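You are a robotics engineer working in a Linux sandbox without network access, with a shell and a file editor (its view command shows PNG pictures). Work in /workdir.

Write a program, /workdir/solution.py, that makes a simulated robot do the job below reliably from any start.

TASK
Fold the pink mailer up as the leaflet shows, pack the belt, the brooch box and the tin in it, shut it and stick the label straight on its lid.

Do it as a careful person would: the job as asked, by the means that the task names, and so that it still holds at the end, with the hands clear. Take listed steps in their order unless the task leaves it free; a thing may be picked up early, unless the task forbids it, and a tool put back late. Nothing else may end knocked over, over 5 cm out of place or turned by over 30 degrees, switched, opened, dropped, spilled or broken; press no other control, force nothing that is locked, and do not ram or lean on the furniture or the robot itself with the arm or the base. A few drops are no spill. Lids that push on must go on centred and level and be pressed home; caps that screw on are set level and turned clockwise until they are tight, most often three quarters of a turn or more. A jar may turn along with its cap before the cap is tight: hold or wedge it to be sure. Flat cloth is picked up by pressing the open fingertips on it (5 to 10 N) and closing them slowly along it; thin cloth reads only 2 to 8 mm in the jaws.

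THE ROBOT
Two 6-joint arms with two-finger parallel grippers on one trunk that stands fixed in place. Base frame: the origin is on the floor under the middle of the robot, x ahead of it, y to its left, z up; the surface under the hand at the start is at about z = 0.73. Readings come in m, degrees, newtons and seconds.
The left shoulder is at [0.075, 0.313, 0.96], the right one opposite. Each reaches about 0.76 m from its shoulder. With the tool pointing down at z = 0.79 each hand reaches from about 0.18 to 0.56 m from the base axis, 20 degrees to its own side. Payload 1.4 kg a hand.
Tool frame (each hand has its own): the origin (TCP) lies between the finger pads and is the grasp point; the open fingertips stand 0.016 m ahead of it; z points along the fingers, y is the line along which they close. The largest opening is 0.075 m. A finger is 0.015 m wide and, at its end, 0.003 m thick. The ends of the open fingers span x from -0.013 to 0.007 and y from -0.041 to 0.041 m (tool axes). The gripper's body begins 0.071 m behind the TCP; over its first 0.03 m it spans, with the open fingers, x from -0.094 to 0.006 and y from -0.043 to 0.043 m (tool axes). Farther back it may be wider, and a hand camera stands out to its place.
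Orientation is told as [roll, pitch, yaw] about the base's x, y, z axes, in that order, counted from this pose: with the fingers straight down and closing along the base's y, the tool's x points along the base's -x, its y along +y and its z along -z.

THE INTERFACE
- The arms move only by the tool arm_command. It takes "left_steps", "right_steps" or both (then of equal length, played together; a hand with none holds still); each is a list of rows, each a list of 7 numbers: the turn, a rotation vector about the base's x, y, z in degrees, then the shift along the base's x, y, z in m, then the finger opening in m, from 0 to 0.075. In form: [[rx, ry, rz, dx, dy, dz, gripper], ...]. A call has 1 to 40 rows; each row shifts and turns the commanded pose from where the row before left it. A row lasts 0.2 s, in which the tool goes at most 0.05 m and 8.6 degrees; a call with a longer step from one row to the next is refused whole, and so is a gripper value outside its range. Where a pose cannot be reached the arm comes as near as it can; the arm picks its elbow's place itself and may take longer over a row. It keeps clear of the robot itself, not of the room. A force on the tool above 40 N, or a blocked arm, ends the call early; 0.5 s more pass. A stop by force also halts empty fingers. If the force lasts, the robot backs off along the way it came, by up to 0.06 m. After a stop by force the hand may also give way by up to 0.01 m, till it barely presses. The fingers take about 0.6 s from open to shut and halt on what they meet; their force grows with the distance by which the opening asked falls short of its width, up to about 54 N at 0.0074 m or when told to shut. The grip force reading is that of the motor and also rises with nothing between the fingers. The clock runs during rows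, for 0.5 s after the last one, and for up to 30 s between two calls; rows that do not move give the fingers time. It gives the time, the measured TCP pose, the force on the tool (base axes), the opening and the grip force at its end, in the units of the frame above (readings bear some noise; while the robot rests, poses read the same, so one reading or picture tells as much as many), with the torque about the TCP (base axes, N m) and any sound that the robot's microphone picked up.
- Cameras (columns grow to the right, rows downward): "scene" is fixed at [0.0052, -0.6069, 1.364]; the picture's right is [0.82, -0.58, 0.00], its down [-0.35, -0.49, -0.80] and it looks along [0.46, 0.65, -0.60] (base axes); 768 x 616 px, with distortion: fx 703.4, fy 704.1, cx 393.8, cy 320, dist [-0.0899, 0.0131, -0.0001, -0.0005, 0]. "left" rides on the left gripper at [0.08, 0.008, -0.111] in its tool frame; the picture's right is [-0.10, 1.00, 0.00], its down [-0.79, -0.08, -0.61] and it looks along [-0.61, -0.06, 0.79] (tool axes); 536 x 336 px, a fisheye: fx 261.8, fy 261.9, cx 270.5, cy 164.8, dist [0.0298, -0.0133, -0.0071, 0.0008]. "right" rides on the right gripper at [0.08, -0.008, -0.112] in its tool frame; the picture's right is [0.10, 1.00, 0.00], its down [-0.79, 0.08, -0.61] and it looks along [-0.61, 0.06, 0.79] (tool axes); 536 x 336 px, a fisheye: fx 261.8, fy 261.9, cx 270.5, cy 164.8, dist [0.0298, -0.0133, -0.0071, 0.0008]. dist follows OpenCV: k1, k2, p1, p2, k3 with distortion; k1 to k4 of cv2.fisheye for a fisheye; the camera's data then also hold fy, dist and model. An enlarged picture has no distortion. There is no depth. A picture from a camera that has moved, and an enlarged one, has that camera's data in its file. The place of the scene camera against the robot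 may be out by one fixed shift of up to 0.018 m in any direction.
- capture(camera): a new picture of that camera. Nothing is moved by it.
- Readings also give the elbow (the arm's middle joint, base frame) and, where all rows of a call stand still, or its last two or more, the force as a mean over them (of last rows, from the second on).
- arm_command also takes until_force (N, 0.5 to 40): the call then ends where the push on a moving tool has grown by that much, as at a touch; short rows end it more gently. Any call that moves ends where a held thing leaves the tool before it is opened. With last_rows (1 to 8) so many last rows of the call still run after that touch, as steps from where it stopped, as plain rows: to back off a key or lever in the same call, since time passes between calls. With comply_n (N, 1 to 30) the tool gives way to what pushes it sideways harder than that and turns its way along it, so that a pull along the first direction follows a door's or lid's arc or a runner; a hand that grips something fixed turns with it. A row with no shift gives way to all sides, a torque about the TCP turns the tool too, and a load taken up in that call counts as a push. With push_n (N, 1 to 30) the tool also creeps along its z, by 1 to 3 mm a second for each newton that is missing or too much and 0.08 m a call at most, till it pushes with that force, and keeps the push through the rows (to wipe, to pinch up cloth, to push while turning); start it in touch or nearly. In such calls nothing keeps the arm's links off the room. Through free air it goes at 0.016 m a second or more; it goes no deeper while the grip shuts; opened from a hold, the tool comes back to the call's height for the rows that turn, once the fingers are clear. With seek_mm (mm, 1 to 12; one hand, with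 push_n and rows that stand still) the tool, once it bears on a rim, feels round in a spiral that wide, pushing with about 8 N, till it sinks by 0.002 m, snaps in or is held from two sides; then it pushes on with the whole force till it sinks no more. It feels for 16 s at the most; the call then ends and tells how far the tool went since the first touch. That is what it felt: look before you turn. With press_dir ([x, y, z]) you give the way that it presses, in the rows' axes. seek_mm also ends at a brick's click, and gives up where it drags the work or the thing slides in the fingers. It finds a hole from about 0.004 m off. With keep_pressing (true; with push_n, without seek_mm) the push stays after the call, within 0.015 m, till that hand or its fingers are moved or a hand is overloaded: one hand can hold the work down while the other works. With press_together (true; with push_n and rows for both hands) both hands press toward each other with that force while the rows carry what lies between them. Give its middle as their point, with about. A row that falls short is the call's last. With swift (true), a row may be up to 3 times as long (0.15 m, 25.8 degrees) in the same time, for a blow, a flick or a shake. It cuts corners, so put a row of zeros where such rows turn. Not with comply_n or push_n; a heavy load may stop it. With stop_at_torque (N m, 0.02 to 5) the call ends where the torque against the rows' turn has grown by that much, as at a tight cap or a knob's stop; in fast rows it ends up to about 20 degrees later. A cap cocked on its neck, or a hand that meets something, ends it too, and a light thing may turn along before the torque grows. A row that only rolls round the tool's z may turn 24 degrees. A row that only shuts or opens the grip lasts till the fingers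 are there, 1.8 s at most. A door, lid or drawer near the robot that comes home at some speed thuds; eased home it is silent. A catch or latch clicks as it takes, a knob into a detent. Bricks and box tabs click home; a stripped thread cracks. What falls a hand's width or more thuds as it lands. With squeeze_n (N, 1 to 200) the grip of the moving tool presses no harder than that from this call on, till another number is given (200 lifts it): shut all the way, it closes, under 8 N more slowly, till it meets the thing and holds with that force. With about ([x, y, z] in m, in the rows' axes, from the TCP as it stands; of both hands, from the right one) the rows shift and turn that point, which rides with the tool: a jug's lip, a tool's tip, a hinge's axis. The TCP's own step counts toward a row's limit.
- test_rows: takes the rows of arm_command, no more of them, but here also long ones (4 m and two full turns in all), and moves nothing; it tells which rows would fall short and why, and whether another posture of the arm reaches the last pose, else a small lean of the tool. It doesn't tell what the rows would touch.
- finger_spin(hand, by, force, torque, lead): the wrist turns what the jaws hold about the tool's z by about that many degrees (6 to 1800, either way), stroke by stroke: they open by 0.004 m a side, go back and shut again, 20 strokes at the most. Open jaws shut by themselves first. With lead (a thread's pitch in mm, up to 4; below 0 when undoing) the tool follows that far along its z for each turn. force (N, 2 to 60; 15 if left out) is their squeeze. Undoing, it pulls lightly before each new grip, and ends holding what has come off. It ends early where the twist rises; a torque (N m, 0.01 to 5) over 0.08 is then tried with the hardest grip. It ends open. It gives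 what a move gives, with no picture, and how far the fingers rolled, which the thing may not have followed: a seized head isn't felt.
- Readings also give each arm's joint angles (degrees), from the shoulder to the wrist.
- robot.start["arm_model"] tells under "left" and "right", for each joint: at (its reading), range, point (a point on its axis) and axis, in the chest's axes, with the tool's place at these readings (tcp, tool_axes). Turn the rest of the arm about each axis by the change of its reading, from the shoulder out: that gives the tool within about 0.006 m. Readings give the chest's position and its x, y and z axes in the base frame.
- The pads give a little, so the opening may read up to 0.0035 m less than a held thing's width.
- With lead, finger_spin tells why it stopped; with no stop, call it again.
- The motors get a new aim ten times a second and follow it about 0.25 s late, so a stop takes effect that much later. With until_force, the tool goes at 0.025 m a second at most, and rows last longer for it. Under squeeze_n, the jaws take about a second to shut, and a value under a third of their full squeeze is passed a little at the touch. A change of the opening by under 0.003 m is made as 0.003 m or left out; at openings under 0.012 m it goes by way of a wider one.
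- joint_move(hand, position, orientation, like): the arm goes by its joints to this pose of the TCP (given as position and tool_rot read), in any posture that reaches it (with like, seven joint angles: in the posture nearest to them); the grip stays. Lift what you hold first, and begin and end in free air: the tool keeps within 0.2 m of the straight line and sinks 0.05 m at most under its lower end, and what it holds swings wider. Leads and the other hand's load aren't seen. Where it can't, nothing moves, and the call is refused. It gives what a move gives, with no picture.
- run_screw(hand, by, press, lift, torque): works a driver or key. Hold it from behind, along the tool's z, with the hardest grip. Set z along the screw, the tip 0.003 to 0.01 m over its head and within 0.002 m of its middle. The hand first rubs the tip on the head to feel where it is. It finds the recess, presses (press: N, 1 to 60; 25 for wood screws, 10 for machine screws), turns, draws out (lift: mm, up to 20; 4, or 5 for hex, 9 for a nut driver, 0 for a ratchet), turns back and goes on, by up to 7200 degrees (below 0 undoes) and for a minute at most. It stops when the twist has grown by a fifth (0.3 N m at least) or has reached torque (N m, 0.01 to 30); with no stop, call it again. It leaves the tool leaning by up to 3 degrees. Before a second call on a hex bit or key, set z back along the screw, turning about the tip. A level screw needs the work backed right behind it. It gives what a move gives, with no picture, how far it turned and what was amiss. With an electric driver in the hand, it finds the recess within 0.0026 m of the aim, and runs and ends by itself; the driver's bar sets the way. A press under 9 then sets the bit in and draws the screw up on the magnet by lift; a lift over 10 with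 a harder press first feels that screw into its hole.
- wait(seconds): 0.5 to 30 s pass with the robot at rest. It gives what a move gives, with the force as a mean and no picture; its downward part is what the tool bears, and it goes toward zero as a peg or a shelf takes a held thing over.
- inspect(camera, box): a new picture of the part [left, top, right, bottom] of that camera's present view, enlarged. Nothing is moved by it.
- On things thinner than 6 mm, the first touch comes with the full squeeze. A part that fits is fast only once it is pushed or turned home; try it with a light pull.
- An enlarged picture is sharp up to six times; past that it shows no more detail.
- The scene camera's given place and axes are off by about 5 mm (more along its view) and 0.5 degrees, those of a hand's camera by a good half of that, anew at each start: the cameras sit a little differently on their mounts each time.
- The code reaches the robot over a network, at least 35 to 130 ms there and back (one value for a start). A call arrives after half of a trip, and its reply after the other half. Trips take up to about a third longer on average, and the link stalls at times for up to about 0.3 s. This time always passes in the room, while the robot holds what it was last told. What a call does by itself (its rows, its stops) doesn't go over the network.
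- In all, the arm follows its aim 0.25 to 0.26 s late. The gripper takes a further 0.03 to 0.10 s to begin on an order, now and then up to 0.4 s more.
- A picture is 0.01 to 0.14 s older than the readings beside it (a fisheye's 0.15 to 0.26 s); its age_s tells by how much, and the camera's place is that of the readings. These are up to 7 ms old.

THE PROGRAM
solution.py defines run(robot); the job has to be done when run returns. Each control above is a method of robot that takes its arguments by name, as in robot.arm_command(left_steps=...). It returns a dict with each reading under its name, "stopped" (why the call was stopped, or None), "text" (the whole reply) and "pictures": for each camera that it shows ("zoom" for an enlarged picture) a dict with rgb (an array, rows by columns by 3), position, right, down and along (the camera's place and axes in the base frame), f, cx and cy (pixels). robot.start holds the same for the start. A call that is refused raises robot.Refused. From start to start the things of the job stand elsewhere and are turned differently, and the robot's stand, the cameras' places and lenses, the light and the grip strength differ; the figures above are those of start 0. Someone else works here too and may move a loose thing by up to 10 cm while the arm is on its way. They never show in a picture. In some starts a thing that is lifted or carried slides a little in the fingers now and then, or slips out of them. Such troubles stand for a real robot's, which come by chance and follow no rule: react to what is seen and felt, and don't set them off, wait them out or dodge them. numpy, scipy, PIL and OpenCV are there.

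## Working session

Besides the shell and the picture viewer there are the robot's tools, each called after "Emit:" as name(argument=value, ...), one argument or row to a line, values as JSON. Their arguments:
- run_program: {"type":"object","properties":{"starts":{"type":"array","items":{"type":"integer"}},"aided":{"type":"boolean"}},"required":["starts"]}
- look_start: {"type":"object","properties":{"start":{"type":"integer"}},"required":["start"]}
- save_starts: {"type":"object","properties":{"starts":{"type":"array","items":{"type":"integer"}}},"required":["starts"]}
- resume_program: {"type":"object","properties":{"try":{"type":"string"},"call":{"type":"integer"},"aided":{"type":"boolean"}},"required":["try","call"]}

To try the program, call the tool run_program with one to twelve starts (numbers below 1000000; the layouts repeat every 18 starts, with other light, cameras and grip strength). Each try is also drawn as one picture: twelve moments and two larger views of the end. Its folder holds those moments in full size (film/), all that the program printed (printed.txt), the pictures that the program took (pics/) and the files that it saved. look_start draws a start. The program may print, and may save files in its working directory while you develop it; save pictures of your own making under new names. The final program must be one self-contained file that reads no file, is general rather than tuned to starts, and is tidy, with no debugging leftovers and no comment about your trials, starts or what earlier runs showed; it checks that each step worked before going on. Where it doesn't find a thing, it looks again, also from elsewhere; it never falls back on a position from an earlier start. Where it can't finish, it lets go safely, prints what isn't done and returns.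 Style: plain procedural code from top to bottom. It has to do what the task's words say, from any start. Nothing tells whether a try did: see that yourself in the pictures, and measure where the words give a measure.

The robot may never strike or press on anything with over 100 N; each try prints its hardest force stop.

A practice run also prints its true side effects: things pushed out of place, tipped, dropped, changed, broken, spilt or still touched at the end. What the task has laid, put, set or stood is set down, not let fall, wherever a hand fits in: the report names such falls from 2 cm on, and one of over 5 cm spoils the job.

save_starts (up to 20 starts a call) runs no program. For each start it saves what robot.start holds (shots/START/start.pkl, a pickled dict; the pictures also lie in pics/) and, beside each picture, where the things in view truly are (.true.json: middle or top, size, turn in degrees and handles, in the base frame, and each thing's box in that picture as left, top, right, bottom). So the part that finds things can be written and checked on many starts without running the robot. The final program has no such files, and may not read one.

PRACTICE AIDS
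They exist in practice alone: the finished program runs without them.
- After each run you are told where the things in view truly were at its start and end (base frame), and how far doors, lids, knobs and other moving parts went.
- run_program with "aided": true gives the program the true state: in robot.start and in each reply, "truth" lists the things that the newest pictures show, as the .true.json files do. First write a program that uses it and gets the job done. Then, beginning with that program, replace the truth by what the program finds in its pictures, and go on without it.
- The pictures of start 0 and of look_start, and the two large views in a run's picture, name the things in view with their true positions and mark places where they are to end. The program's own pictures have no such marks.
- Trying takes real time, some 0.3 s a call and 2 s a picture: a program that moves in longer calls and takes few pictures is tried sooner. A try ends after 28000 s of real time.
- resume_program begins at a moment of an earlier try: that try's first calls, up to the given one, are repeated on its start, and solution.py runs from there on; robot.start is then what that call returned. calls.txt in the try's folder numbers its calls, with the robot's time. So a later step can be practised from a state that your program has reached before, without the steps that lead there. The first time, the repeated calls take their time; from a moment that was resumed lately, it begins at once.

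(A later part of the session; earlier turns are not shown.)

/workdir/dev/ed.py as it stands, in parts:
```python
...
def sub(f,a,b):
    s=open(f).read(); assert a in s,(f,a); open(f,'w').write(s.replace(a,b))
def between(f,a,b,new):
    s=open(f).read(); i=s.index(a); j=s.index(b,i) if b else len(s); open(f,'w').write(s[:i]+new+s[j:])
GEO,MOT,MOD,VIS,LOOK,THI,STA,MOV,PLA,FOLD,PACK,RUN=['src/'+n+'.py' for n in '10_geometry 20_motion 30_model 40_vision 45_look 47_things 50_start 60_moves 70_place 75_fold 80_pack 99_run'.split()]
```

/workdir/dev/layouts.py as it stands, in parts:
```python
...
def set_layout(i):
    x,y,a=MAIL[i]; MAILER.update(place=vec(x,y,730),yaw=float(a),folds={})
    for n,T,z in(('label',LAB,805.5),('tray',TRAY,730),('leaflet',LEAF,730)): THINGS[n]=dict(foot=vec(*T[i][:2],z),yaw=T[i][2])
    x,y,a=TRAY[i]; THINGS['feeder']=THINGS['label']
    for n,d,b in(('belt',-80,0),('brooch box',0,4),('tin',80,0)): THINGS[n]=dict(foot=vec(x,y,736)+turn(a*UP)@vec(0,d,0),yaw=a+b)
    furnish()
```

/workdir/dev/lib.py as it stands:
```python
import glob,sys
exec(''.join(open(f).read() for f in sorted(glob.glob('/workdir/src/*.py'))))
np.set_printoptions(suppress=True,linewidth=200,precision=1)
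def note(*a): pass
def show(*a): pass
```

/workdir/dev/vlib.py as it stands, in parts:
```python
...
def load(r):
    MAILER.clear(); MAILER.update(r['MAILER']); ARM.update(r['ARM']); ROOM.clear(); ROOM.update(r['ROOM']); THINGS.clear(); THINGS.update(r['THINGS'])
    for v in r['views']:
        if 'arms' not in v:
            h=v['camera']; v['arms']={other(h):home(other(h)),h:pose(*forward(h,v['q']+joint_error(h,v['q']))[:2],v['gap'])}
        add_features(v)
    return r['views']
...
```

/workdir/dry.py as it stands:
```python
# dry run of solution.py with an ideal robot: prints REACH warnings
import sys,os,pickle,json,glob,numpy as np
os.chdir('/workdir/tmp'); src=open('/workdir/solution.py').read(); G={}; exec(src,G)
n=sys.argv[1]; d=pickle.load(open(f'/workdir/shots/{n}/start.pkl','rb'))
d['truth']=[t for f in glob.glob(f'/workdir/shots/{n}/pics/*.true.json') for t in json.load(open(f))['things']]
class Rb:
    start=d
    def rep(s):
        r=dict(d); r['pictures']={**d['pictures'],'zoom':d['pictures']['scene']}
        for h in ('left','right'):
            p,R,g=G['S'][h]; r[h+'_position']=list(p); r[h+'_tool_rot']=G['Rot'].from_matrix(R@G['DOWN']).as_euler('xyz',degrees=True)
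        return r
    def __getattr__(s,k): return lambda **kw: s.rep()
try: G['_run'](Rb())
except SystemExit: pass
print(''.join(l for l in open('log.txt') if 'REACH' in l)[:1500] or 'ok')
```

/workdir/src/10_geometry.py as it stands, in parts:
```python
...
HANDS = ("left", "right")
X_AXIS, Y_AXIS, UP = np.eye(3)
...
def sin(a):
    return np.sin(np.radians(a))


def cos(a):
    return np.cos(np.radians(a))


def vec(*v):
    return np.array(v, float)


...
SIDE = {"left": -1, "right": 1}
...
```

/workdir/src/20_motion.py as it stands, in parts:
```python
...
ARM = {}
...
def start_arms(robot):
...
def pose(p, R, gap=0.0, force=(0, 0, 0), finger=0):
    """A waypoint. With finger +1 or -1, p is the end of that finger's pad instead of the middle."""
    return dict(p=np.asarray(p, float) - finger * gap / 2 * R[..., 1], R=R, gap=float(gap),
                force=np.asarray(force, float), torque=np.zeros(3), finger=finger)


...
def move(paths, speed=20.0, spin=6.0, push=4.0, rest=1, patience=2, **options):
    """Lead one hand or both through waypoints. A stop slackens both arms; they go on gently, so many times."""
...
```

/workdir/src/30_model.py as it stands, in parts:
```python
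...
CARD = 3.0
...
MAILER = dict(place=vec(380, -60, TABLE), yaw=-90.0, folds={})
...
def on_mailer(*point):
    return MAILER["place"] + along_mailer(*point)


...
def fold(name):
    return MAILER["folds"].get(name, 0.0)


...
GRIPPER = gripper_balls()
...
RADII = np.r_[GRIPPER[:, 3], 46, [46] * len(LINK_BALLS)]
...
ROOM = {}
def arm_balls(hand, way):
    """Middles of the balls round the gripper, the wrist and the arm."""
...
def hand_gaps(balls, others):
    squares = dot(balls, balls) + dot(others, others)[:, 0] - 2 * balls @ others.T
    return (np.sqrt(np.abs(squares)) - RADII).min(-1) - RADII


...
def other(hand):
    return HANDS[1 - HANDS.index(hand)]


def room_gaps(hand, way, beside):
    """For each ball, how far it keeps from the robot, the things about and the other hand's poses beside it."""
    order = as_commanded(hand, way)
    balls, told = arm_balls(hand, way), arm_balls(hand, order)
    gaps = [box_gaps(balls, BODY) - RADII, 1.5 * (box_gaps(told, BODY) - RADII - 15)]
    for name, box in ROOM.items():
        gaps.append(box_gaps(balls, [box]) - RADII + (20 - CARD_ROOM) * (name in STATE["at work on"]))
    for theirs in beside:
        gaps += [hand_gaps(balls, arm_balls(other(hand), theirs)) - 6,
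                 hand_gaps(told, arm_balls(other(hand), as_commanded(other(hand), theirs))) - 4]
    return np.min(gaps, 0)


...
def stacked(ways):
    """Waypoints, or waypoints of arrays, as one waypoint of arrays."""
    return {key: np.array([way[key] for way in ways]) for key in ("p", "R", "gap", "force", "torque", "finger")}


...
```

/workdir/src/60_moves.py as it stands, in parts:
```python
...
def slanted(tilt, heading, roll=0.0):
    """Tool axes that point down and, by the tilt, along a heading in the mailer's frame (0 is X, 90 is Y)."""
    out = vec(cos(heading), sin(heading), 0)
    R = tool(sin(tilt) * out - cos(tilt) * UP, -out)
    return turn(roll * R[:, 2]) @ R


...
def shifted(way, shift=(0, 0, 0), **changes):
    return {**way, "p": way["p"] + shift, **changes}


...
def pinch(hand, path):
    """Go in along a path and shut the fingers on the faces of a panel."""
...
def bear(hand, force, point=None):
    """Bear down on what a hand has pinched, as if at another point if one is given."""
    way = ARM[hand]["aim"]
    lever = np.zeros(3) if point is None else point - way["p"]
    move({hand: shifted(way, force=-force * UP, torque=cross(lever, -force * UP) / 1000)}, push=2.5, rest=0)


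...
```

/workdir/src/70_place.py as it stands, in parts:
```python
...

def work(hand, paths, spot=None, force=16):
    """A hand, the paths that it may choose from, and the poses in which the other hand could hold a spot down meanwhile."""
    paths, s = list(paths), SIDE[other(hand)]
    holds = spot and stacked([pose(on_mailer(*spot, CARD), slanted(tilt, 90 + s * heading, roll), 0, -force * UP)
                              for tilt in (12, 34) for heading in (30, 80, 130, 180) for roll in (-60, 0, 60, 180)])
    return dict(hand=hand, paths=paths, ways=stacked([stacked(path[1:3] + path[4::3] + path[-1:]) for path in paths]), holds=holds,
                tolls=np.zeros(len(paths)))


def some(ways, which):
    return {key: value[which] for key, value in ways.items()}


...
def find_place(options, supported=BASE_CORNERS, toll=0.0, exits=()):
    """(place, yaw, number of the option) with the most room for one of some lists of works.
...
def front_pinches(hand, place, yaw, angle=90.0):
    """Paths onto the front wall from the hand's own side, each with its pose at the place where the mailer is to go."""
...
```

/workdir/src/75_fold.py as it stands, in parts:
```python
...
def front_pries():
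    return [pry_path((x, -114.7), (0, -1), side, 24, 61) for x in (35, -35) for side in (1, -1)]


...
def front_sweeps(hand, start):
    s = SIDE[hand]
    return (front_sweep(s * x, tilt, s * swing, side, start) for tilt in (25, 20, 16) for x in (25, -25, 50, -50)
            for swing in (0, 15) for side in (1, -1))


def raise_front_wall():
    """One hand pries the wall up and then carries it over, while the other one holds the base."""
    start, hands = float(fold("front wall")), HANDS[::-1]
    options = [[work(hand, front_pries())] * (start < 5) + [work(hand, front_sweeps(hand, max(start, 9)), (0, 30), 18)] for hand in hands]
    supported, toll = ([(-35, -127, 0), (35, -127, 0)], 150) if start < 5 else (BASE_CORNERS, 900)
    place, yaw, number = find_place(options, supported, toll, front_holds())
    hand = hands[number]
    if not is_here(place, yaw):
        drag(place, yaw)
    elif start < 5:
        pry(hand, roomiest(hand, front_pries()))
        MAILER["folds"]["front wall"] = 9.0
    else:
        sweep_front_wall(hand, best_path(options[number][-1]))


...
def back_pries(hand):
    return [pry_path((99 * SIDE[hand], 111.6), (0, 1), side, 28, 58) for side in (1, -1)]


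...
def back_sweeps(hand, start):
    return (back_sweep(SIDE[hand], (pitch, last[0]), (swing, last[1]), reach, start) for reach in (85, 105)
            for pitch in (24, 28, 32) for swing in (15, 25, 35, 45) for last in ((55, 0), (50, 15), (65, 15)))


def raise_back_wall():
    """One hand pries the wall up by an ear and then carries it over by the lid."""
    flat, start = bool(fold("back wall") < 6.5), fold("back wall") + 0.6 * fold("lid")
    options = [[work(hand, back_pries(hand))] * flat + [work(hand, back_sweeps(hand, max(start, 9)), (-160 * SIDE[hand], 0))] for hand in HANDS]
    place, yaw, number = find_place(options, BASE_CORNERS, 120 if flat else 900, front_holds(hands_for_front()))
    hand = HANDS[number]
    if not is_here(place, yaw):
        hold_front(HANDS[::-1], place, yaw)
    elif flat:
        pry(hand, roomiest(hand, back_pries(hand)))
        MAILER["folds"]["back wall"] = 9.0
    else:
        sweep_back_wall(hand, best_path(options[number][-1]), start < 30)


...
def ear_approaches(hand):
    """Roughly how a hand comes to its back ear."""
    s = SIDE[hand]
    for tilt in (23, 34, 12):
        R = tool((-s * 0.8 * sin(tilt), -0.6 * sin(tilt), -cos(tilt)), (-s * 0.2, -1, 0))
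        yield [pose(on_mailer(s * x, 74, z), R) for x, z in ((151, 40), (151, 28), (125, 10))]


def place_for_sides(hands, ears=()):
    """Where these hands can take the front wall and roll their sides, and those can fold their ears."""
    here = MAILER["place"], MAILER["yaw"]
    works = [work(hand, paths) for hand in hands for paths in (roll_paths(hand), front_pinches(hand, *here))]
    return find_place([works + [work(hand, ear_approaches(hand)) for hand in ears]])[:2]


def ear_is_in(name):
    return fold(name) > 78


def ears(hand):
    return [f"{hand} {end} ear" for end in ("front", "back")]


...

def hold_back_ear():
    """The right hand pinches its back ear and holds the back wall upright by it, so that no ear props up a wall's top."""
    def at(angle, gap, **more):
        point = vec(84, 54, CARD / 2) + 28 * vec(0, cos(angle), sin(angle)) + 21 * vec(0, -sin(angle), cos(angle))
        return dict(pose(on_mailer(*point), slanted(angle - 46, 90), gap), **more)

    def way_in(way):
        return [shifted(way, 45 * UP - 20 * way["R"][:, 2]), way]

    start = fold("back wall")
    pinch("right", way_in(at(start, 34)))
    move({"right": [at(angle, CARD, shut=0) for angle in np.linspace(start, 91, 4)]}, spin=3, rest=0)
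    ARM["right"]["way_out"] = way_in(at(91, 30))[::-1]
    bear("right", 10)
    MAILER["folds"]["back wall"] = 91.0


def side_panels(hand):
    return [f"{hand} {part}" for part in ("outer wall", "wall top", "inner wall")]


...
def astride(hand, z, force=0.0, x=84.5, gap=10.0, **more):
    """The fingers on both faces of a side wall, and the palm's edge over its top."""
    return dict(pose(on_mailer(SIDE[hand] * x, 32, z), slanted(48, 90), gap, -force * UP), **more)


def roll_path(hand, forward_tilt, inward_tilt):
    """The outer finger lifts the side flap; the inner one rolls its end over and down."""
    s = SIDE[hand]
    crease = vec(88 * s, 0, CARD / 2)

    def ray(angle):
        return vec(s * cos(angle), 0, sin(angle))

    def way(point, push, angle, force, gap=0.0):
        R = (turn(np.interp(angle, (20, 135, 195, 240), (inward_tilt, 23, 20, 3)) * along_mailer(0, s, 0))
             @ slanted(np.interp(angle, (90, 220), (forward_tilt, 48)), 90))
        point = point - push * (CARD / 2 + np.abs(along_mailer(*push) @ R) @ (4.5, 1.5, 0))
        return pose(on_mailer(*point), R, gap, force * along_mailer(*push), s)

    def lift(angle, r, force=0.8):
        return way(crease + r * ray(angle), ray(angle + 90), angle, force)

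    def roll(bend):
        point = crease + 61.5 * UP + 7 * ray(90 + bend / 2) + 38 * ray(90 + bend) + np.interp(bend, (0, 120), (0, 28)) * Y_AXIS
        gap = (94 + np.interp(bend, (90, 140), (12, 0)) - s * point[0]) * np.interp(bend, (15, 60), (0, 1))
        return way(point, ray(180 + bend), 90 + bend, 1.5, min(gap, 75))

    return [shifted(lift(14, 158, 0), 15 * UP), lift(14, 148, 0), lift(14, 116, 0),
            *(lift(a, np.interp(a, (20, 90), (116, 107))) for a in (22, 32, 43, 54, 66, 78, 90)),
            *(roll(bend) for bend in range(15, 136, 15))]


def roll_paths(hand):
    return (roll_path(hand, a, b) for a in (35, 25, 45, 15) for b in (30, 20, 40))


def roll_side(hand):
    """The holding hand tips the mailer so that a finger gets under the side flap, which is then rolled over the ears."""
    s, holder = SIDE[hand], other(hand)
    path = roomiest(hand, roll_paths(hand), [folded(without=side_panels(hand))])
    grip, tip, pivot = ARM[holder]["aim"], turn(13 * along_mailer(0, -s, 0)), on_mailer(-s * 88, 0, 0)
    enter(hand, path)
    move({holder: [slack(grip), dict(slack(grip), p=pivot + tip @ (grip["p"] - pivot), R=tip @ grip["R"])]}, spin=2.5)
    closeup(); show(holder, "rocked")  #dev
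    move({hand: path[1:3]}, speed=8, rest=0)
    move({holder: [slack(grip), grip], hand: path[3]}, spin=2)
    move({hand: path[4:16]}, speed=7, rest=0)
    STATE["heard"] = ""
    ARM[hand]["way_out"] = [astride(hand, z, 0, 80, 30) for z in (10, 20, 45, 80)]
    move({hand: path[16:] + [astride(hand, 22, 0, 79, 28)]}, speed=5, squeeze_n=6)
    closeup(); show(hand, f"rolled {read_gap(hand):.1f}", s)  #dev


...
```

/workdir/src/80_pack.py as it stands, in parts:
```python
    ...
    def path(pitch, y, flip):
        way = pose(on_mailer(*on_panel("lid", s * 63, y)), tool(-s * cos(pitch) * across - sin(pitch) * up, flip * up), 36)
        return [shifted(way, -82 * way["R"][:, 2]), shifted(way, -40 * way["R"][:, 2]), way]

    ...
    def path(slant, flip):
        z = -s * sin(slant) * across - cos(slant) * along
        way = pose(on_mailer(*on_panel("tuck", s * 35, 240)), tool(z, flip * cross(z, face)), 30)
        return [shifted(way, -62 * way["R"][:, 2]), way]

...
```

```bash
cd /workdir && cat src/47_things.py src/50_start.py dev/devlib.py devwrap.py build.sh dev/dry.py dev/dryall.sh lg.sh
```

```text
# ---------------------------------------------------------------- finding the other things
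# A thing is found where its colour stands out most along its outline. Colours are logarithms, which the light only shifts.

def prism(corners, step, height, colour, yaws=(0,), lean=0.0):
    """Points round the foot of a thing and their outward normals; with a lean, round a sheet that leans back."""
    x, y, dx, dy = edge_samples([corners], step).T
    T = turn(lean * X_AXIS)
    return dict(points=np.c_[x, y, 0 * x] @ T.T, normals=np.c_[dy, -dx, 0 * x] @ T.T, height=height, colour=colour,
                yaws=np.array(yaws, float), step=step)


def oblong(width, length, front=None):
    front = -length / 2 if front is None else front
    return [(-width / 2, front), (width / 2, front), (width / 2, front + length), (-width / 2, front + length), (-width / 2, front)]


def whiteness(r, g, b):
    return 1.5 * np.minimum(g, b)


SHAPES = {"belt": prism(circle(0, 0, 26, 0, 360, 25), 6, 16, lambda r, g, b: 1.3 * (r - g - (r + g + b) / 6)),
          "tin": prism(circle(0, 0, 23, 0, 360, 25), 6, 16, lambda r, g, b: g - np.maximum(r, b)),
          "brooch box": prism(oblong(50, 44), 6, 16, lambda r, g, b: b - g, range(0, 180, 15)),
          "tray": prism(oblong(110, 260), 14, 12, lambda r, g, b: r - b, range(0, 180, 6)),
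          "label": prism(oblong(56, 76), 7, 0, whiteness, range(-140, -39, 10)),
          "leaflet": prism(oblong(420, 297, 0), 20, 0, whiteness, range(-115, -64, 5), 62)}
THINGS = {}
CLEAR = 0.2
FEEDER_TOP = 75.5


def standing_out(views, images, shape, spots, width):
    """How well a thing shows at each of some spots (x, y, z, yaw), from 0 to 1, within a width of its outline."""
    c, s = cos(spots[:, None, 3:]), sin(spots[:, None, 3:])
    points, normals = (c * v * (1, 1, 0) + s * cross(UP, v) + v * UP for v in (shape["points"], shape["normals"]))
    points = points + spots[:, None, :3]
    total = weight = 0
    for view, image in zip(views, images):
        rim = points + shape["height"] * UP * (dot(view["eye"] - points, normals) < 0)
        inner, outer = project(view, rim - width * normals), project(view, rim + width * normals)
        seen = (1 - sample(view["behind arms"], inner)) * (1 - sample(view["behind arms"], outer))
        total = total + (np.tanh((sample(image, inner) - sample(image, outer)) / 0.6) * seen).sum(1)
        weight = weight + seen.sum(1)
    return total / np.maximum(weight, 0.7 * len(shape["points"]) * len(views) ** 0.5)


def locate(name, views, middle, reach):
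    """The foot, yaw and clearness of a thing, at the best of the places within reach of a middle."""
    shape = SHAPES[name]
    images = [shape["colour"](*np.log(cv2.GaussianBlur(view["rgb"].astype(np.float32), (0, 0), 0.8) + 8).transpose(2, 0, 1))
              for view in views]
    step = shape["step"]
    xs, ys = (m + np.arange(-r, r + 1, step) for m, r in zip(middle, np.broadcast_to(reach, 2)))
    spots = np.stack(np.meshgrid(xs, ys, middle[2:], shape["yaws"]), -1).reshape(-1, 4)
    scores = np.concatenate([standing_out(views, images, shape, part, 0.8 * step)
                             for part in np.array_split(spots, len(spots) // 2000 + 1)])
    spots = spots[np.argsort(-scores)[:12]]
    spin = np.ptp(shape["yaws"][:2]) / step
    moves = np.stack(np.meshgrid((-1, 0, 1), (-1, 0, 1), 0, (-spin, 0, spin)), -1).reshape(-1, 4)
    for size in step * 0.72 ** np.arange(2, 11):
        spots = np.unique((spots[:, None] + size * moves).reshape(-1, 4), axis=0)
        scores = standing_out(views, images, shape, spots, max(1.5 * size, 0.25 * step))
        spots = spots[np.argsort(-scores)[:3]]
    return dict(foot=spots[0, :3], yaw=spots[0, 3], clearness=scores.max())


def furnish():
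    """Boxes round the things that the hands and the mailer are to keep clear of."""
    def box(name, middle, half, lean=0.0):
        R = turn(THINGS[name]["yaw"] * UP) @ turn(lean * X_AXIS)
        return THINGS[name]["foot"] + R @ vec(*middle), R, vec(*half)

    ROOM.clear()
    ROOM.update(tray=box("tray", (0, 0, 6), (55, 130, 6)), leaflet=box("leaflet", (0, 148, -5), (210, 149, 5), 62),
                feeder=box("feeder", (0, 45, -38), (60, 59, 38)))
    if THINGS["label"]["foot"][2] > MAILER["place"][2] + FEEDER_TOP - 5:
        ROOM["label"] = box("label", (0, 0, 0), (28, 38, 1))
    ROOM.update({name: box(name, (0, 0, 8), (23, 23, 8)) for name in GOODS if not is_inside(THINGS[name]["foot"])})


def is_inside(point):
    return (np.abs(in_mailer(point)[:2]) < (82, 54)).all()


def on_ground(point):
    """The point under this one on the tray's floor, on the mailer's base or on the table."""
    in_tray = (np.abs((point - THINGS["tray"]["foot"]) @ turn(THINGS["tray"]["yaw"] * UP))[:2] < (55, 130)).all()
    return vec(*point[:2], MAILER["place"][2] + (6 if in_tray else CARD * is_inside(point)))


def spot(name, views, middle, reach):
    """Note where a thing is, if it shows clearly within reach of a middle."""
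    found = locate(name, views, middle, reach) if views else dict(clearness=0)
    if name in GOODS and found["clearness"] > CLEAR:
        found = locate(name, views, on_ground(found["foot"]), 6)
    note("spot", name, len(views), *found.values(), off_truth(name, found))  #dev
    if found["clearness"] > CLEAR:
        THINGS[name] = found
    return found["clearness"] > CLEAR


def view_over(hand, point, height=250):
    out = unit((point - SHOULDER[hand]) * (1, 1, 0))
    view = view_from(hand, [point + (height + up) * UP - back * out for back in (50, 110, 170, 0, 230, 290) for up in (0, 50, -40)], point)
    keep("thing", [view] if view else [])  #dev
    return [view] if view else []


def survey():
    """Find the tray and its things on the left, the label on the right, and the leaflet behind the blank."""
    edge, table = STATE["table edge"], MAILER["place"][2]
    searches = (("left", 300, {"tray": 0, **dict.fromkeys(GOODS, 6)}), ("right", -330, {"label": FEEDER_TOP}))
    ahead = []
    for hand, y, heights in searches:
        views, missing = [], list(heights)
        for dx, dy in ((0, 0), (130, -70), (-90, 90), (130, 120), (-90, -110)):
            views += view_over(hand, vec(edge + 200 + dx, y + dy * np.sign(y), table), 400)
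            if len(views) > 1:
                missing = [name for name in missing if not spot(name, views, vec(edge + 260, y, table + heights[name]), (260, 230))]
            if not missing:
                break
        if missing:
            raise Failed(f"the {missing[0]} was not found")
        ahead += [view_from(hand, [vec(edge + x, 0.5 * y, 1100) for x in (110, 70, 150, 30)], vec(edge + 470, -60, table + 80))]
        go_home(hand)
    if not spot("leaflet", [view for view in ahead if view], vec(edge + 460, -60, table), (100, 300)):
        raise Failed("the leaflet was not found")
    THINGS["feeder"] = THINGS["label"]
    furnish()


def look_for(name, hand, places):
    """Find a thing anew, at the first of some places near which it shows."""
    for place in places:
        if spot(name, view_over(hand, place), place, 150):
            furnish()
            return
    raise Failed(f"the {name} is not to be seen")


# ---------------------------------------------------------------- first look and calibration

def leaning(hand, point, tilt, roll=0.0, swing=0.0):
    """Tool axes that point down and, by the tilt, away from the shoulder."""
    out = turn(swing * UP) @ unit((point - SHOULDER[hand]) * (1, 1, 0))
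    z = sin(tilt) * out - cos(tilt) * UP
    return turn(roll * z) @ axes(z, -out)


def find_blank():
    """Look from above, from several places if need be, until the blank's outline fits a picture."""
    for x, y in ((290, 110), (360, 170), (250, 40), (330, 260)):
        for hand in HANDS[::-1]:
            point = vec(x, -y * SIDE[hand], 930)
            travel(hand, pose(point, leaning(hand, point, 8, 0, -15 * SIDE[hand]), 75), rest=2)
            view = take(hand)
            _, MAILER["place"], MAILER["yaw"] = search_blank(view)
            if study(view, 4.5):
                adjust_arms([view])
                return view
            travel(hand, home(hand))
    raise Failed("the flat mailer was not found")


def calibration_poses(hand, view):
    """Varied poses from which the hand's camera sees much of the blank."""
    chance = np.random.default_rng(1)
    edges = cut_edges(MAILER, view["eye"])[0]
    ways = []
    for roll in np.tile([-75, -40, 0, 40, 75], 150):
        point = on_mailer(*chance.uniform((-150, -120, 115), (150, 80, 150)))
        way = pose(point, leaning(hand, point, chance.uniform(0, 40), roll, chance.uniform(-50, 50)), 75)
        pixels = project(view, edges, point + way["R"] @ view["mounted"][0], way["R"] @ view["mounted"][1])
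        shown = ((np.abs(pixels - (view["cx"], 105)) < (230, 95)).all(1)).mean()
        if (shown > 0.55 and sum(r == roll for r, _ in ways) < 2 and inverse(hand, point, way["R"])[1] > 12
                and clearance(hand, way) > 45):
            ways.append((roll, way))
    return [way for _, way in sorted(ways, key=lambda item: inverse(hand, item[1]["p"], item[1]["R"])[0][5])]


def touch_blank(hand):
    """Joint readings with the fingertips resting on the card, which tell their height."""
    touches = []
    for x, y in ((110, 0), (20, 120), (20, -85)):
        point = on_mailer(SIDE[hand] * x, y, CARD)
        tilts = [t for t in range(0, 50, 8) if inverse(hand, point + 30 * UP, leaning(hand, point, t))[1] > 12]
        ways = [pose(point, leaning(hand, point, tilt, roll)) for tilt in tilts for roll in (0, 50, -50)]
        ways = [way for way in ways if room_gaps(hand, way, []).min() > 25]
        if ways:
            press_on(hand, shifted(ways[0], overhang(ways[0]["R"]) * UP), 4)
            touches.append((hand, read_joints(hand), ARM[hand]["load"]))
            release(hand)
    travel(hand, home(hand))
    return touches


def calibrate():
    """The blank, whose outline is known, serves to measure where the hands truly are."""
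    for hand in HANDS:
        aim = ARM[hand]["aim"]
        move({hand: pose(aim["p"] + UP * max(0, 940 - aim["p"][2]), aim["R"], aim["gap"])})
        jump(hand, home(hand))
    views = [find_blank()]
    for hand in (views[0]["camera"], other(views[0]["camera"])):
        good = 0
        for way in calibration_poses(hand, views[0]):
            travel(hand, way, rest=2)
            view = take(hand)
            if study(view, 3 if good > 2 else 7.5):
                views.append(view)
                good += 1
                if good == 3:
                    adjust_arms(views)
        travel(hand, home(hand))
        note("calibration views", hand, good)  #dev
        if good < 4:
            raise Failed(f"the {hand} hand's camera does not make out the mailer")
    adjust_arms(views)
    touches = []
    for hand in HANDS:
        jump(hand, home(hand))
        touches += touch_blank(hand)
    adjust_arms(views, touches)
    STATE["table edge"] = outline_points()[:, 0].min() - 8
    note("calibrated", MAILER["place"], MAILER["yaw"], [(ARM[h]["offset"], ARM[h]["mount"]) for h in HANDS])  #dev
    note("touch misses", [round(forward(h, q + joint_error(h, q, l))[0][2] - 733 - overhang(forward(h, q)[1]), 1) for h, q, l in touches])  #dev
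    return views

import json, time, pickle, os
np.set_printoptions(suppress=True,linewidth=200,precision=1)
LOG=open('log.txt','w'); T_START=time.time()
def note(*a):
    print(globals()['WRAP'].n if 'WRAP' in globals() else '',*[round(float(x),1) if isinstance(x,(float,np.floating)) else x for x in a],file=LOG); LOG.flush()
TRUTH={}; T0={}
def absorb(r):
    for t in r.get('truth',[]) if isinstance(r,dict) else []:
        TRUTH[t['name'].replace('pink mailer ','').replace(' flap','')]=dict(t,n=globals()['WRAP'].n)
def tstr():
    n=max([t['n'] for t in TRUTH.values()],default=0); T={k:t for k,t in TRUTH.items() if t['n']>=n-1}; s=''
    if 'pink mailer' in T:
        m=T['pink mailer']; s+=f"M{np.round(1000*vec(*m['centre'])).astype(int)} {m['yaw']:.0f} t{m['tilt']} "
    return s+' '.join(f"{''.join(w[0] for w in k.split())}={t['now']:.0f}" for k,t in sorted(T.items()) if 'now' in t and abs(t['now'])>0.5)
def show(h,tag='',finger=0):
    p,R=true_pose(h); w=ARM[h]['aim']
    note(tag,h[0],'aim',in_mailer(w['p']+finger*w['gap']/2*w['R'][:,1]),'is',in_mailer(p+finger*read_gap(h)/2*R[:,1]),tstr())
DATA=open('views.pkl','wb')
def keep(kind,views,**more):
    pickle.dump(dict(kind=kind,n=WRAP.n,views=[{k:v for k,v in w.items() if k not in('pink','hidden','behind arms')} for w in views],truth=dict(TRUTH),T0=dict(T0),
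        MAILER=pickle.loads(pickle.dumps(MAILER)),ARM={h:dict(ARM[h]) for h in HANDS},ROOM=dict(ROOM),THINGS=dict(THINGS),**more),DATA); DATA.flush()
def snap(*cams):
    keep('snap',[take(c) for c in cams])
def zoom(P,half):
    c=dict(STATE['robot'].start['pictures']['scene']); c['eye'],c['axes']=given_pose(c)
    u,v=project(c,P); a=half*c['f']/np.linalg.norm(P-c['eye'])
    return STATE['robot'].inspect(camera='scene',box=[int(max(0,u-a*1.25)),int(max(0,v-a)),int(min(767,u+a*1.25)),int(min(615,v+a))])
def closeup(half=260): return zoom(on_mailer(0,20,50),half)
def centre(name):
    c=1000*vec(*TRUTH[name]['centre'])
    if not T0: m=TRUTH['pink mailer']; o=1000*vec(*m['centre']); T0.update(o=o,d=(MAILER['place']-o)*(1,1,0)+(MAILER['place'][2]-730)*UP,y=MAILER['yaw']-m['yaw']); note('frame',T0['d'],T0['y'])
    return turn(T0['y']*UP)@(c-T0['o'])+T0['o']+T0['d']
def off_truth(name,t):
    n={'tray':'order tray'}.get(name,name)
    return 'no truth' if n not in TRUTH or 'foot' not in t else f"off {(t['foot']-centre(n))[:2]} {wrap(t['yaw']-TRUTH[n]['yaw']-T0['y'],90):.0f}"
def things(): note(*[f"{n}{in_mailer(centre(n)).round()} {TRUTH[n]['yaw']:.0f} t{TRUTH[n]['tilt']}" for n in GOODS if n in TRUTH])
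def lab(tag=''):
    t=TRUTH.get('label'); note(tag,'label',in_mailer(centre('label')),'from tip',(centre('label')-true_pose('right')[0]).round(),t['yaw']-MAILER['yaw'],t['tilt'],f'gap {read_gap("right"):.1f}')
def true_mailer():
    m=TRUTH['pink mailer']; c=centre('pink mailer')
    return dict(place=vec(c[0],c[1],MAILER['place'][2]),yaw=m['yaw']+T0['y'],folds={k:t['now'] for k,t in TRUTH.items() if 'now' in t})
def fit_mailer(views,names):
    z=closeup()['pictures']['zoom']; keep('look',views,names=names,zoom=z); was=dict(MAILER); MAILER.update(true_mailer())
    note('LOOK',len(views),'moved',((MAILER['place']-was['place'])@turn(was['yaw']*UP))[:2],MAILER['yaw']-was['yaw'],tstr())

def run(robot):
    import traceback
    out=open('replies.pkl','wb')
    class W:
        Refused=getattr(robot,'Refused',Exception); n=0
        start=dict(robot.start)
        def __getattr__(s,k):
            def f(**kw):
                W.n+=1
                r=getattr(robot,k)(**kw); absorb(r)
                pickle.dump((W.n,k,kw,{a:b for a,b in r.items() if a!='pictures' or W.n<200}),out); out.flush()
                return r
            return f
    globals()['WRAP']=W; w=W(); first=0
    if RESUME:
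        S=pickle.load(open(f'{RESUME[0]}/state_{RESUME[1]}.pkl','rb')); W.n=RESUME[1]; W.start=S['start']
        for k,v in S['g'].items(): globals()[k].clear(); globals()[k].update(v)
        STATE['robot']=w; first=S['i']
    else: start_arms(w); absorb(W.start)
    pickle.dump((W.n,'start',{},W.start),out)
    def save(i):
        g={k:dict(globals()[k]) for k in('ARM','MAILER','ROOM','STATE','T0','TRUTH','THINGS')}; g['STATE'].pop('robot')
        pickle.dump(dict(i=i,g=g,start=W.start),open(f'state_{W.n}.pkl','wb'))
    plain=look
    def saving_look(*names):
        plain(*names)
        if not any(ARM[h]['way_out'] for h in HANDS): save(W.i); note('saved')
    globals()['look']=saving_look
    for i,step in enumerate(STEPS+[None]):
        if i<first: continue
        W.i=i; save(i)
        note('=====',i,getattr(step,'__name__',''),f"t={STATE['reply']['time']:.0f} real={time.time()-T_START:.0f}")
        if step is None or i>=STOP: break
        try: step()
        except Exception as e:
            note('EXC',''.join(traceback.format_exc().splitlines(True)[-8:])); print('FAILED',step.__name__,repr(e)); return
#!/bin/bash
# build.sh [run call]   (STOP=n: stop before step n; EXP="files" are appended)
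cd /workdir
if [ -n "$1" ]; then R="('$(ls -d /workdir/runs/$1*|head -1)',$2)"; else R=None; fi
(cat src/*.py dev/devlib.py $EXP; echo; echo "RESUME=$R; STOP=${STOP-99}"; cat devwrap.py) > solution.py
# dry run: python3 dev/dry.py LAYOUT[,LAYOUT..] [first [last]]  or  RUN:CALL [last];  V=1 explains each plan
import sys,os,pickle,time
exec(open('/workdir/dev/lib.py').read()); exec(open('/workdir/dev/layouts.py').read())
V=os.environ.get('V'); OUT=[]
def note(*a):
    if isinstance(a[0],str) and a[0] in('room','plan','hold','no plan at','TROUBLE','no view','place','drag to'):
        if V: print(' ',*[round(x) if isinstance(x,float) and x<1e9 else x for x in a])
        elif a[0] in('room','plan','hold'): OUT.append(f'{a[0][0]}{a[1][0].upper()}{a[2]:.0f}')
        else: OUT.append(' '.join(str(round(x) if isinstance(x,float) else x) for x in a))
def closeup(*a,**k): pass
keep=closeup
snap=pause=things=lab=settle=fit_mailer=calibrate=closeup
tstr=lambda:''
[exec(open('/workdir/'+f).read(),globals()) for f in os.environ.get('EXP','').split()]
if V: exec(open('/workdir/dev/explain.py').read())
def take(h): return {'x':1}
def look_for(name,hand,places):
    if name=='label' and hand=='left': THINGS[name]=dict(foot=places[0],yaw=0)
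    if not view_over(hand,places[0]): OUT.append('noview:'+name)
    furnish()
def spot(*a): return True
_push=push_aside
def push_aside(name,down,w):
    _push(name,down,w); THINGS[name]['foot']=on_mailer(GOODS[name]['push'],GOODS[name]['spot'][1],3)
class Rb:
    start=pickle.load(open('/workdir/shots/16/start.pkl','rb'))
def play(ways,**o):
    for way in ways:
        for h in way: row_to(h,way[h])
    w={h:ARM[h]['aim'] for h in HANDS}; STATE['heard']+='click'
    v=min(room_gaps(h,w[h],[w[other(h)]]).min() for h in ways[0])
    if v<0: OUT.append(f'!!{list(ways[0])}{in_mailer(w[h]["p"]).round()}{v:.0f}')
    return len(ways),None
def jump(h,w): ARM[h]['exact']=True
def true_pose(h): return (ARM[h]['aim']['p'],ARM[h]['aim']['R']) if 'aim' in ARM[h] else read_pose(h)
def read_gap(h): return ARM[h]['aim']['gap'] if 'aim' in ARM[h] else 75
_repeat=repeat
def repeat(step,done,panels,tries):
    for _ in range(tries):
        if done(): return
        step(); withdraw()
        if os.environ.get('LOOK'): look()
        if fold('right back ear')>0 and fold('left outer wall')<10: MAILER['folds']['back wall']=74
    raise Failed('tries')
if not os.environ.get('LOOK'): look=closeup
def go(first,last):
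    for s in STEPS[first:last]:
        t=time.time(); OUT.clear()
        if V: print('--',s.__name__)
        try: s()
        except Failed as e: print('  ',s.__name__,*OUT,'FAILED',e); break
        print('  ',s.__name__,*OUT,f'({time.time()-t:.0f}s)',flush=True)
if ':' in sys.argv[1]:
    run,call=sys.argv[1].split(':')
    S=pickle.load(open(glob.glob(f'/workdir/runs/{run}*')[0]+f'/state_{call}.pkl','rb'))
    for k,v in S['g'].items():
        if k in globals(): globals()[k].clear(); globals()[k].update(v)
    STATE['robot']=Rb(); go(S['i'],int(sys.argv[2]) if len(sys.argv)>2 else 99)
else:
  for i in map(int,sys.argv[1].split(',')):
    start_arms(Rb()); set_layout(i); print('layout',i,MAIL[i])
    for h in HANDS: row_to(h,home(h))
    STATE['table edge']=outline_points()[:,0].min()-8
    if os.environ.get('LOOK'): survey()
    go(1,int(sys.argv[2]) if len(sys.argv)>2 else 99)
#!/bin/bash
# dryall.sh last [A B]
export OMP_NUM_THREADS=1 OPENBLAS_NUM_THREADS=1; cd /workdir
python3 dev/dry.py ${2:-0,1,2,3,4,5,6,7,8} $1 > tmp/d1.txt 2>&1 & python3 dev/dry.py ${3:-9,10,11,12,13,14,15,16,17} $1 > tmp/d2.txt 2>&1; wait
cat tmp/d1.txt tmp/d2.txt | sed -E 's/ +/ /g; s/ 730\.//g; s/do_//; s/\[ /[/g; s/(place [0-9]+ \[[^]]*\] -?[0-9]+ [01])( [rph][LR][0-9]+)* place [0-9]+ \[[^]]*\] -?[0-9]+ [01] /\1\2 /; s/ [rph][LR][0-9]{1,2}\b//g; s/place /@/g; s/ \([0-9]+s\)//; s/\.([] ])/\1/g' | awk '/^layout/{printf "\n%s",$0;next}{printf " |%s",$0}'; echo
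#!/bin/bash
# lg.sh RUN START first_call last_call [exclude-regex]
awk -v a=${3:-0} -v b=${4:-99999} '$1+0>=a && $1+0<=b' runs/$1_start$2/log.txt | grep -v -E "^[0-9]+ (${5:-settle|room|plan|saved|lag|spot})" | sed -E 's/np.float64//g; s/ +/ /g; s/\[ /[/g; s/ (l|t|llw|rlw|lbe|rbe|lfe|rfe|row|low)=-?1\b//g' | cut -c1-${W:-170}
```

```bash
cd /workdir && cat dev/explain.py dev/layouts.py dev/ed.py; export OMP_NUM_THREADS=1 OPENBLAS_NUM_THREADS=1
cat > tmp/hh.py <<'E'
exec(open('/workdir/dev/lib.py').read()); exec(open('/workdir/dev/layouts.py').read())
import pickle
class Rb: start=pickle.load(open('/workdir/shots/16/start.pkl','rb'))
start_arms(Rb()); set_layout(3); ROOM.clear()
def gap(a,b):
    out=[]
    for f in (lambda h,w:w, as_commanded):
        A,B=arm_balls('left',f('left',a)),arm_balls('right',f('right',b))
        d=np.linalg.norm(A[:,None]-B,axis=2)-RADII[:,None]-RADII
        i,j=np.unravel_index(d.argmin(),d.shape); out.append(f'{d.min():.0f}({i},{j})')
    return out
print(len(RADII),len(GRIPPER))
for x0 in (330,350,370,390,410):
  for y0,yaw in((0,-90),(30,-82),(-40,-98)):
    MAILER.update(place=vec(x0,y0,730),yaw=yaw)
    ear=pose(on_mailer(84,33,29.5),slanted(45,90),3,-10*UP)
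    print(x0,y0,yaw,[gap(astride('left',z,f,x,g),ear) for z,f,x,g in((22,0,79,28),(11,24,84.5,10))],
      [gap(dict(pose(on_mailer(-84.5,y,25),slanted(t,90),10,-10*UP)),astride('right',22,0,79,28)) for y,t in((32,48),(-10,25))])
E
python3 tmp/hh.py
```

```text
def describe(w):
    z=w['R'][:,2]@turn(MAILER['yaw']*UP); x=w['R'][:,0]@turn(MAILER['yaw']*UP)
    return f"p{in_mailer(w['p']).round()} tilt{np.degrees(np.arccos(-z[2])):.0f} head{np.degrees(np.arctan2(z[1],z[0])):.0f} cam{np.degrees(np.arctan2(x[1],x[0])):.0f} gap{w['gap']:.0f}"
def terms(hand,w,shapes,beside=None):
    o=as_commanded(hand,w); b=arm_balls(hand,w); beside=[ARM[other(hand)]['aim']] if beside is None else beside
    c=np.max([CARD_ROOM-card_gaps(b,f) for f in shapes],0) if shapes else np.zeros(1)
    return f"ik{min(inverse(hand,w['p'],w['R'])[1],inverse(hand,o['p'],o['R'])[1]):.0f} room{room_gaps(hand,w,[]).min():.0f} +hands{room_gaps(hand,w,beside).min():.0f} cardshort{c.max():.0f}@{GRIPPER[min(c.argmax(),len(GRIPPER)-1),:3].round()}"
import os
V=os.environ.get('V')
_plan=plan
def plan(hand,knots,beside=None):
    ways=_plan(hand,knots,beside)
    for i,(k,w) in enumerate(zip(knots,ways)):
        if V or i in(0,len(ways)-1): print('   ',i,describe(w),terms(hand,w,k['shapes'],beside))
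    return ways
_press_on=press_on
def press_on(hand,way,force):
    print('    press',describe(way),terms(hand,way,[folded()])); _press_on(hand,way,force)
_roomiest=roomiest
def roomiest(hand,paths,shapes=None,beside=None):
    paths=list(paths); sh=[folded()] if shapes is None else shapes
    try: p=_roomiest(hand,paths,shapes,beside); show=[p]
    except Failed: p=None; show=paths[:6]
    for q in show:
        w=max(q,key=lambda w:crowding(hand,w,sh,beside)); print('    worst',describe(w),terms(hand,w,sh,beside))
    if p is None: raise Failed("no room")
    return p
_knot_costs=knot_costs
def knot_costs(hand,k,beside=None):
    r=_knot_costs(hand,k,beside)
    if not len(r[0]):
        st=np.flatnonzero(k['only']); print('   no stance at',k['point'],'of',len(st))
        for i in st[::max(1,len(st)//5)][:6]:
            w=knot_pose(k,i); print('      ',describe(w),terms(hand,w,k['shapes'],beside))
    return r
_travel=travel
def travel(hand,goal,**k):
    try: _travel(hand,goal,**k)
    except Failed:
        for w in(ARM[hand]['aim'],goal): print('   travel',describe(w),terms(hand,w,[folded()]),clearance(hand,w),inverse(hand,w['p'],w['R'])[0])
        raise
MAIL=[(393,-79,-114),(470,-51,-54),(272,52,-105),(342,-30,-108),(344,-44,-98),(410,-113,-86),(333,-42,-52),(461,-117,-95),(501,-44,-52),(297,-24,-96),(330,-8,-109),(459,-152,-127),(312,-157,-88),(347,-66,-88),(433,-158,-78),(377,-116,-81),(414,-95,-99),(442,-47,-81)]
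LAB=[(451,-351,-120),(540,-382,-89),(340,-265,-69),(427,-259,-116),(395,-343,-86),(438,-447,-64),(377,-314,-119),(489,-442,-93),(479,-348,-80),(390,-288,-75),(421,-247,-110),(475,-451,-90),(313,-470,-100),(414,-302,-121),(428,-461,-113),(462,-370,-107),(493,-339,-94),(542,-240,-121)]
TRAY=[(507,307,26),(492,320,66),(234,425,-145),(355,376,-5),(495,359,-43),(452,270,-96),(512,315,-64),(619,247,-1),(525,375,40),(396,373,131),(526,326,79),(547,226,-64),(357,217,-90),(389,281,-87),(393,213,3),(535,200,-4),(440,311,-96),(658,333,81)]
EDGE=[232,290,121,187,204,275,148,324,316,159,174,276,179,214,286,235,272,300]
LEAF=[(678,-86,-93),(762,-70,-94),(565,-33,-99),(660,-34,-90),(651,-56,-83),(745,-165,-84),(618,-49,-99),(761,-141,-97),(766,-21,-92),(611,0,-93),(652,-63,-85),(740,-149,-86),(617,-244,-97),(684,-121,-76),(724,-139,-93),(720,-207,-80),(730,-80,-96),(768,8,-93)]
def set_layout(i):
    x,y,a=MAIL[i]; MAILER.update(place=vec(x,y,730),yaw=float(a),folds={})
    for n,T,z in(('label',LAB,805.5),('tray',TRAY,730),('leaflet',LEAF,730)): THINGS[n]=dict(foot=vec(*T[i][:2],z),yaw=T[i][2])
    x,y,a=TRAY[i]; THINGS['feeder']=THINGS['label']
    for n,d,b in(('belt',-80,0),('brooch box',0,4),('tin',80,0)): THINGS[n]=dict(foot=vec(x,y,736)+turn(a*UP)@vec(0,d,0),yaw=a+b)
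    furnish()
import os; os.chdir('/workdir')
def sub(f,a,b):
    s=open(f).read(); assert a in s,(f,a); open(f,'w').write(s.replace(a,b))
def between(f,a,b,new):
    s=open(f).read(); i=s.index(a); j=s.index(b,i) if b else len(s); open(f,'w').write(s[:i]+new+s[j:])
GEO,MOT,MOD,VIS,LOOK,THI,STA,MOV,PLA,FOLD,PACK,RUN=['src/'+n+'.py' for n in '10_geometry 20_motion 30_model 40_vision 45_look 47_things 50_start 60_moves 70_place 75_fold 80_pack 99_run'.split()]
85 75
330 0 -90 [['-4(75,75)', '4(75,75)'], ['4(75,75)', '34(75,75)']] [['-5(75,75)', '8(75,75)'], ['-0(75,75)', '2(75,75)']]
330 30 -82 [['-2(75,75)', '3(75,75)'], ['6(75,75)', '38(75,75)']] [['-5(75,75)', '10(75,75)'], ['-3(75,75)', '2(75,75)']]
330 -40 -98 [['-5(75,75)', '6(75,75)'], ['3(75,75)', '33(75,75)']] [['-4(75,75)', '7(75,75)'], ['3(75,75)', '3(75,75)']]
350 0 -90 [['0(75,75)', '9(75,75)'], ['8(75,75)', '37(75,75)']] [['-0(75,75)', '13(75,75)'], ['4(75,75)', '6(75,75)']]
350 30 -82 [['2(75,75)', '8(75,75)'], ['10(75,75)', '40(75,75)']] [['0(75,75)', '15(75,75)'], ['2(75,75)', '6(75,75)']]
350 -40 -98 [['0(75,75)', '11(75,75)'], ['7(75,75)', '36(75,75)']] [['1(75,75)', '12(75,75)'], ['7(75,75)', '7(75,75)']]
370 0 -90 [['5(75,75)', '14(75,75)'], ['12(75,75)', '39(75,75)']] [['4(75,75)', '17(75,75)'], ['8(75,75)', '10(75,75)']]
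370 30 -82 [['6(75,75)', '12(75,75)'], ['14(75,75)', '42(75,75)']] [['4(75,75)', '19(75,75)'], ['6(75,75)', '11(75,75)']]
370 -40 -98 [['4(75,75)', '15(75,75)'], ['12(75,75)', '39(75,75)']] [['5(75,75)', '17(75,75)'], ['10(75,75)', '11(75,75)']]
390 0 -90 [['8(75,75)', '18(75,75)'], ['16(75,75)', '42(75,75)']] [['8(75,75)', '22(75,75)'], ['11(75,75)', '14(75,75)']]
390 30 -82 [['10(75,75)', '17(75,75)'], ['17(75,75)', '44(75,75)']] [['8(75,75)', '24(75,75)'], ['9(75,75)', '14(75,75)']]
390 -40 -98 [['8(75,75)', '19(75,75)'], ['15(75,75)', '42(75,75)']] [['9(75,75)', '21(75,75)'], ['13(75,75)', '15(75,75)']]
410 0 -90 [['12(75,75)', '22(75,75)'], ['19(75,75)', '44(75,75)']] [['12(75,75)', '26(75,75)'], ['14(75,75)', '18(75,75)']]
410 30 -82 [['13(75,75)', '21(75,75)'], ['21(75,75)', '46(75,75)']] [['12(75,75)', '27(75,75)'], ['13(75,75)', '18(75,75)']]
410 -40 -98 [['12(75,75)', '23(75,75)'], ['19(75,75)', '44(75,75)']] [['12(75,75)', '25(75,75)'], ['17(75,75)', '18(75,75)']]
```

```bash
cd /workdir && cat > tmp/e.py <<'E'
exec(open('/workdir/dev/ed.py').read())
sub(MOD,"hand_gaps(balls, arm_balls(other(hand), theirs)) - 6,","hand_gaps(balls, arm_balls(other(hand), theirs)),")
between(PLA,"def work(hand","def some(",'''def work(hand, paths, holds=()):
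    """A hand, the paths that it may choose from, and the poses in which the other hand could hold the mailer meanwhile."""
    paths = list(paths)
    return dict(hand=hand, paths=paths, ways=stacked([stacked(path[1:3] + path[4::3] + path[-1:]) for path in paths]),
                holds=holds and stacked(holds), tolls=np.zeros(len(paths)))


def presses(hand, spot, force):
    return [pose(on_mailer(*spot, CARD), slanted(tilt, 90 + SIDE[hand] * heading, roll), 0, -force * UP)
            for tilt in (12, 34) for heading in (30, 80, 130, 180) for roll in (-60, 0, 60, 180)]


''')
sub(FOLD,"""    options = [[work(hand, front_pries())] * (start < 5) + [work(hand, front_sweeps(hand, max(start, 9)), (0, 30), 18)] for hand in hands]""",
"""    options = [[work(hand, front_pries())] * (start < 5)
               + [work(hand, front_sweeps(hand, max(start, 9)), presses(other(hand), (0, 30), 18))] for hand in hands]""")
sub(FOLD,"""    options = [[work(hand, back_pries(hand))] * flat + [work(hand, back_sweeps(hand, max(start, 9)), (-160 * SIDE[hand], 0))] for hand in HANDS]""",
"""    options = [[work(hand, back_pries(hand))] * flat
               + [work(hand, back_sweeps(hand, max(start, 9)), presses(other(hand), (-160 * SIDE[hand], 0), 16))] for hand in HANDS]""")
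between(FOLD,"def place_for_sides","def ear_is_in",'''def place_for_sides(hands, ears=()):
    """Where these hands can take the front wall and roll their sides, and those can fold their ears."""
    holds = {"left": [on_back_ear(91, CARD)], "right": [astride("left", 16)]}
    works = [work(hand, front_pinches(hand, MAILER["place"], MAILER["yaw"])) for hand in hands]
    works += [work(hand, roll_paths(hand), holds[hand]) for hand in hands]
    return find_place([works + [work(hand, ear_approaches(hand)) for hand in ears]])[:2]


''')
between(FOLD,"def hold_back_ear","def side_panels",'''def on_back_ear(wall, gap, **more):
    point = vec(84, 54, CARD / 2) + 28 * vec(0, cos(wall), sin(wall)) + 21 * vec(0, -sin(wall), cos(wall))
    return dict(pose(on_mailer(*point), slanted(wall - 46, 90), gap), **more)


def hold_back_ear():
    """The right hand pinches its back ear and holds the back wall upright by it, so that no ear props up a wall's top."""
    def way_in(way):
        return [shifted(way, 45 * UP - 20 * way["R"][:, 2]), way]

    start = fold("back wall")
    pinch("right", way_in(on_back_ear(start, 34)))
    move({"right": [on_back_ear(angle, CARD, shut=0) for angle in np.linspace(start, 91, 4)]}, spin=3, rest=0)
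    ARM["right"]["way_out"] = way_in(on_back_ear(91, 30))[::-1]
    bear("right", 10)
    MAILER["folds"]["back wall"] = 91.0


''')
sub(FOLD,"""            *(roll(bend) for bend in range(15, 136, 15))]""","""            *(roll(bend) for bend in range(15, 136, 15)), astride(hand, 22, 0, 79, 28)]""")
sub(FOLD,"""move({hand: path[16:] + [astride(hand, 22, 0, 79, 28)]}, speed=5""","""move({hand: path[16:]}, speed=5""")
E
python3 tmp/e.py && time dev/dryall.sh 7
```

```text
Still running in the background as job /tmp/bash_jobs.1000/054d18dbb618 (pid 11352).
```

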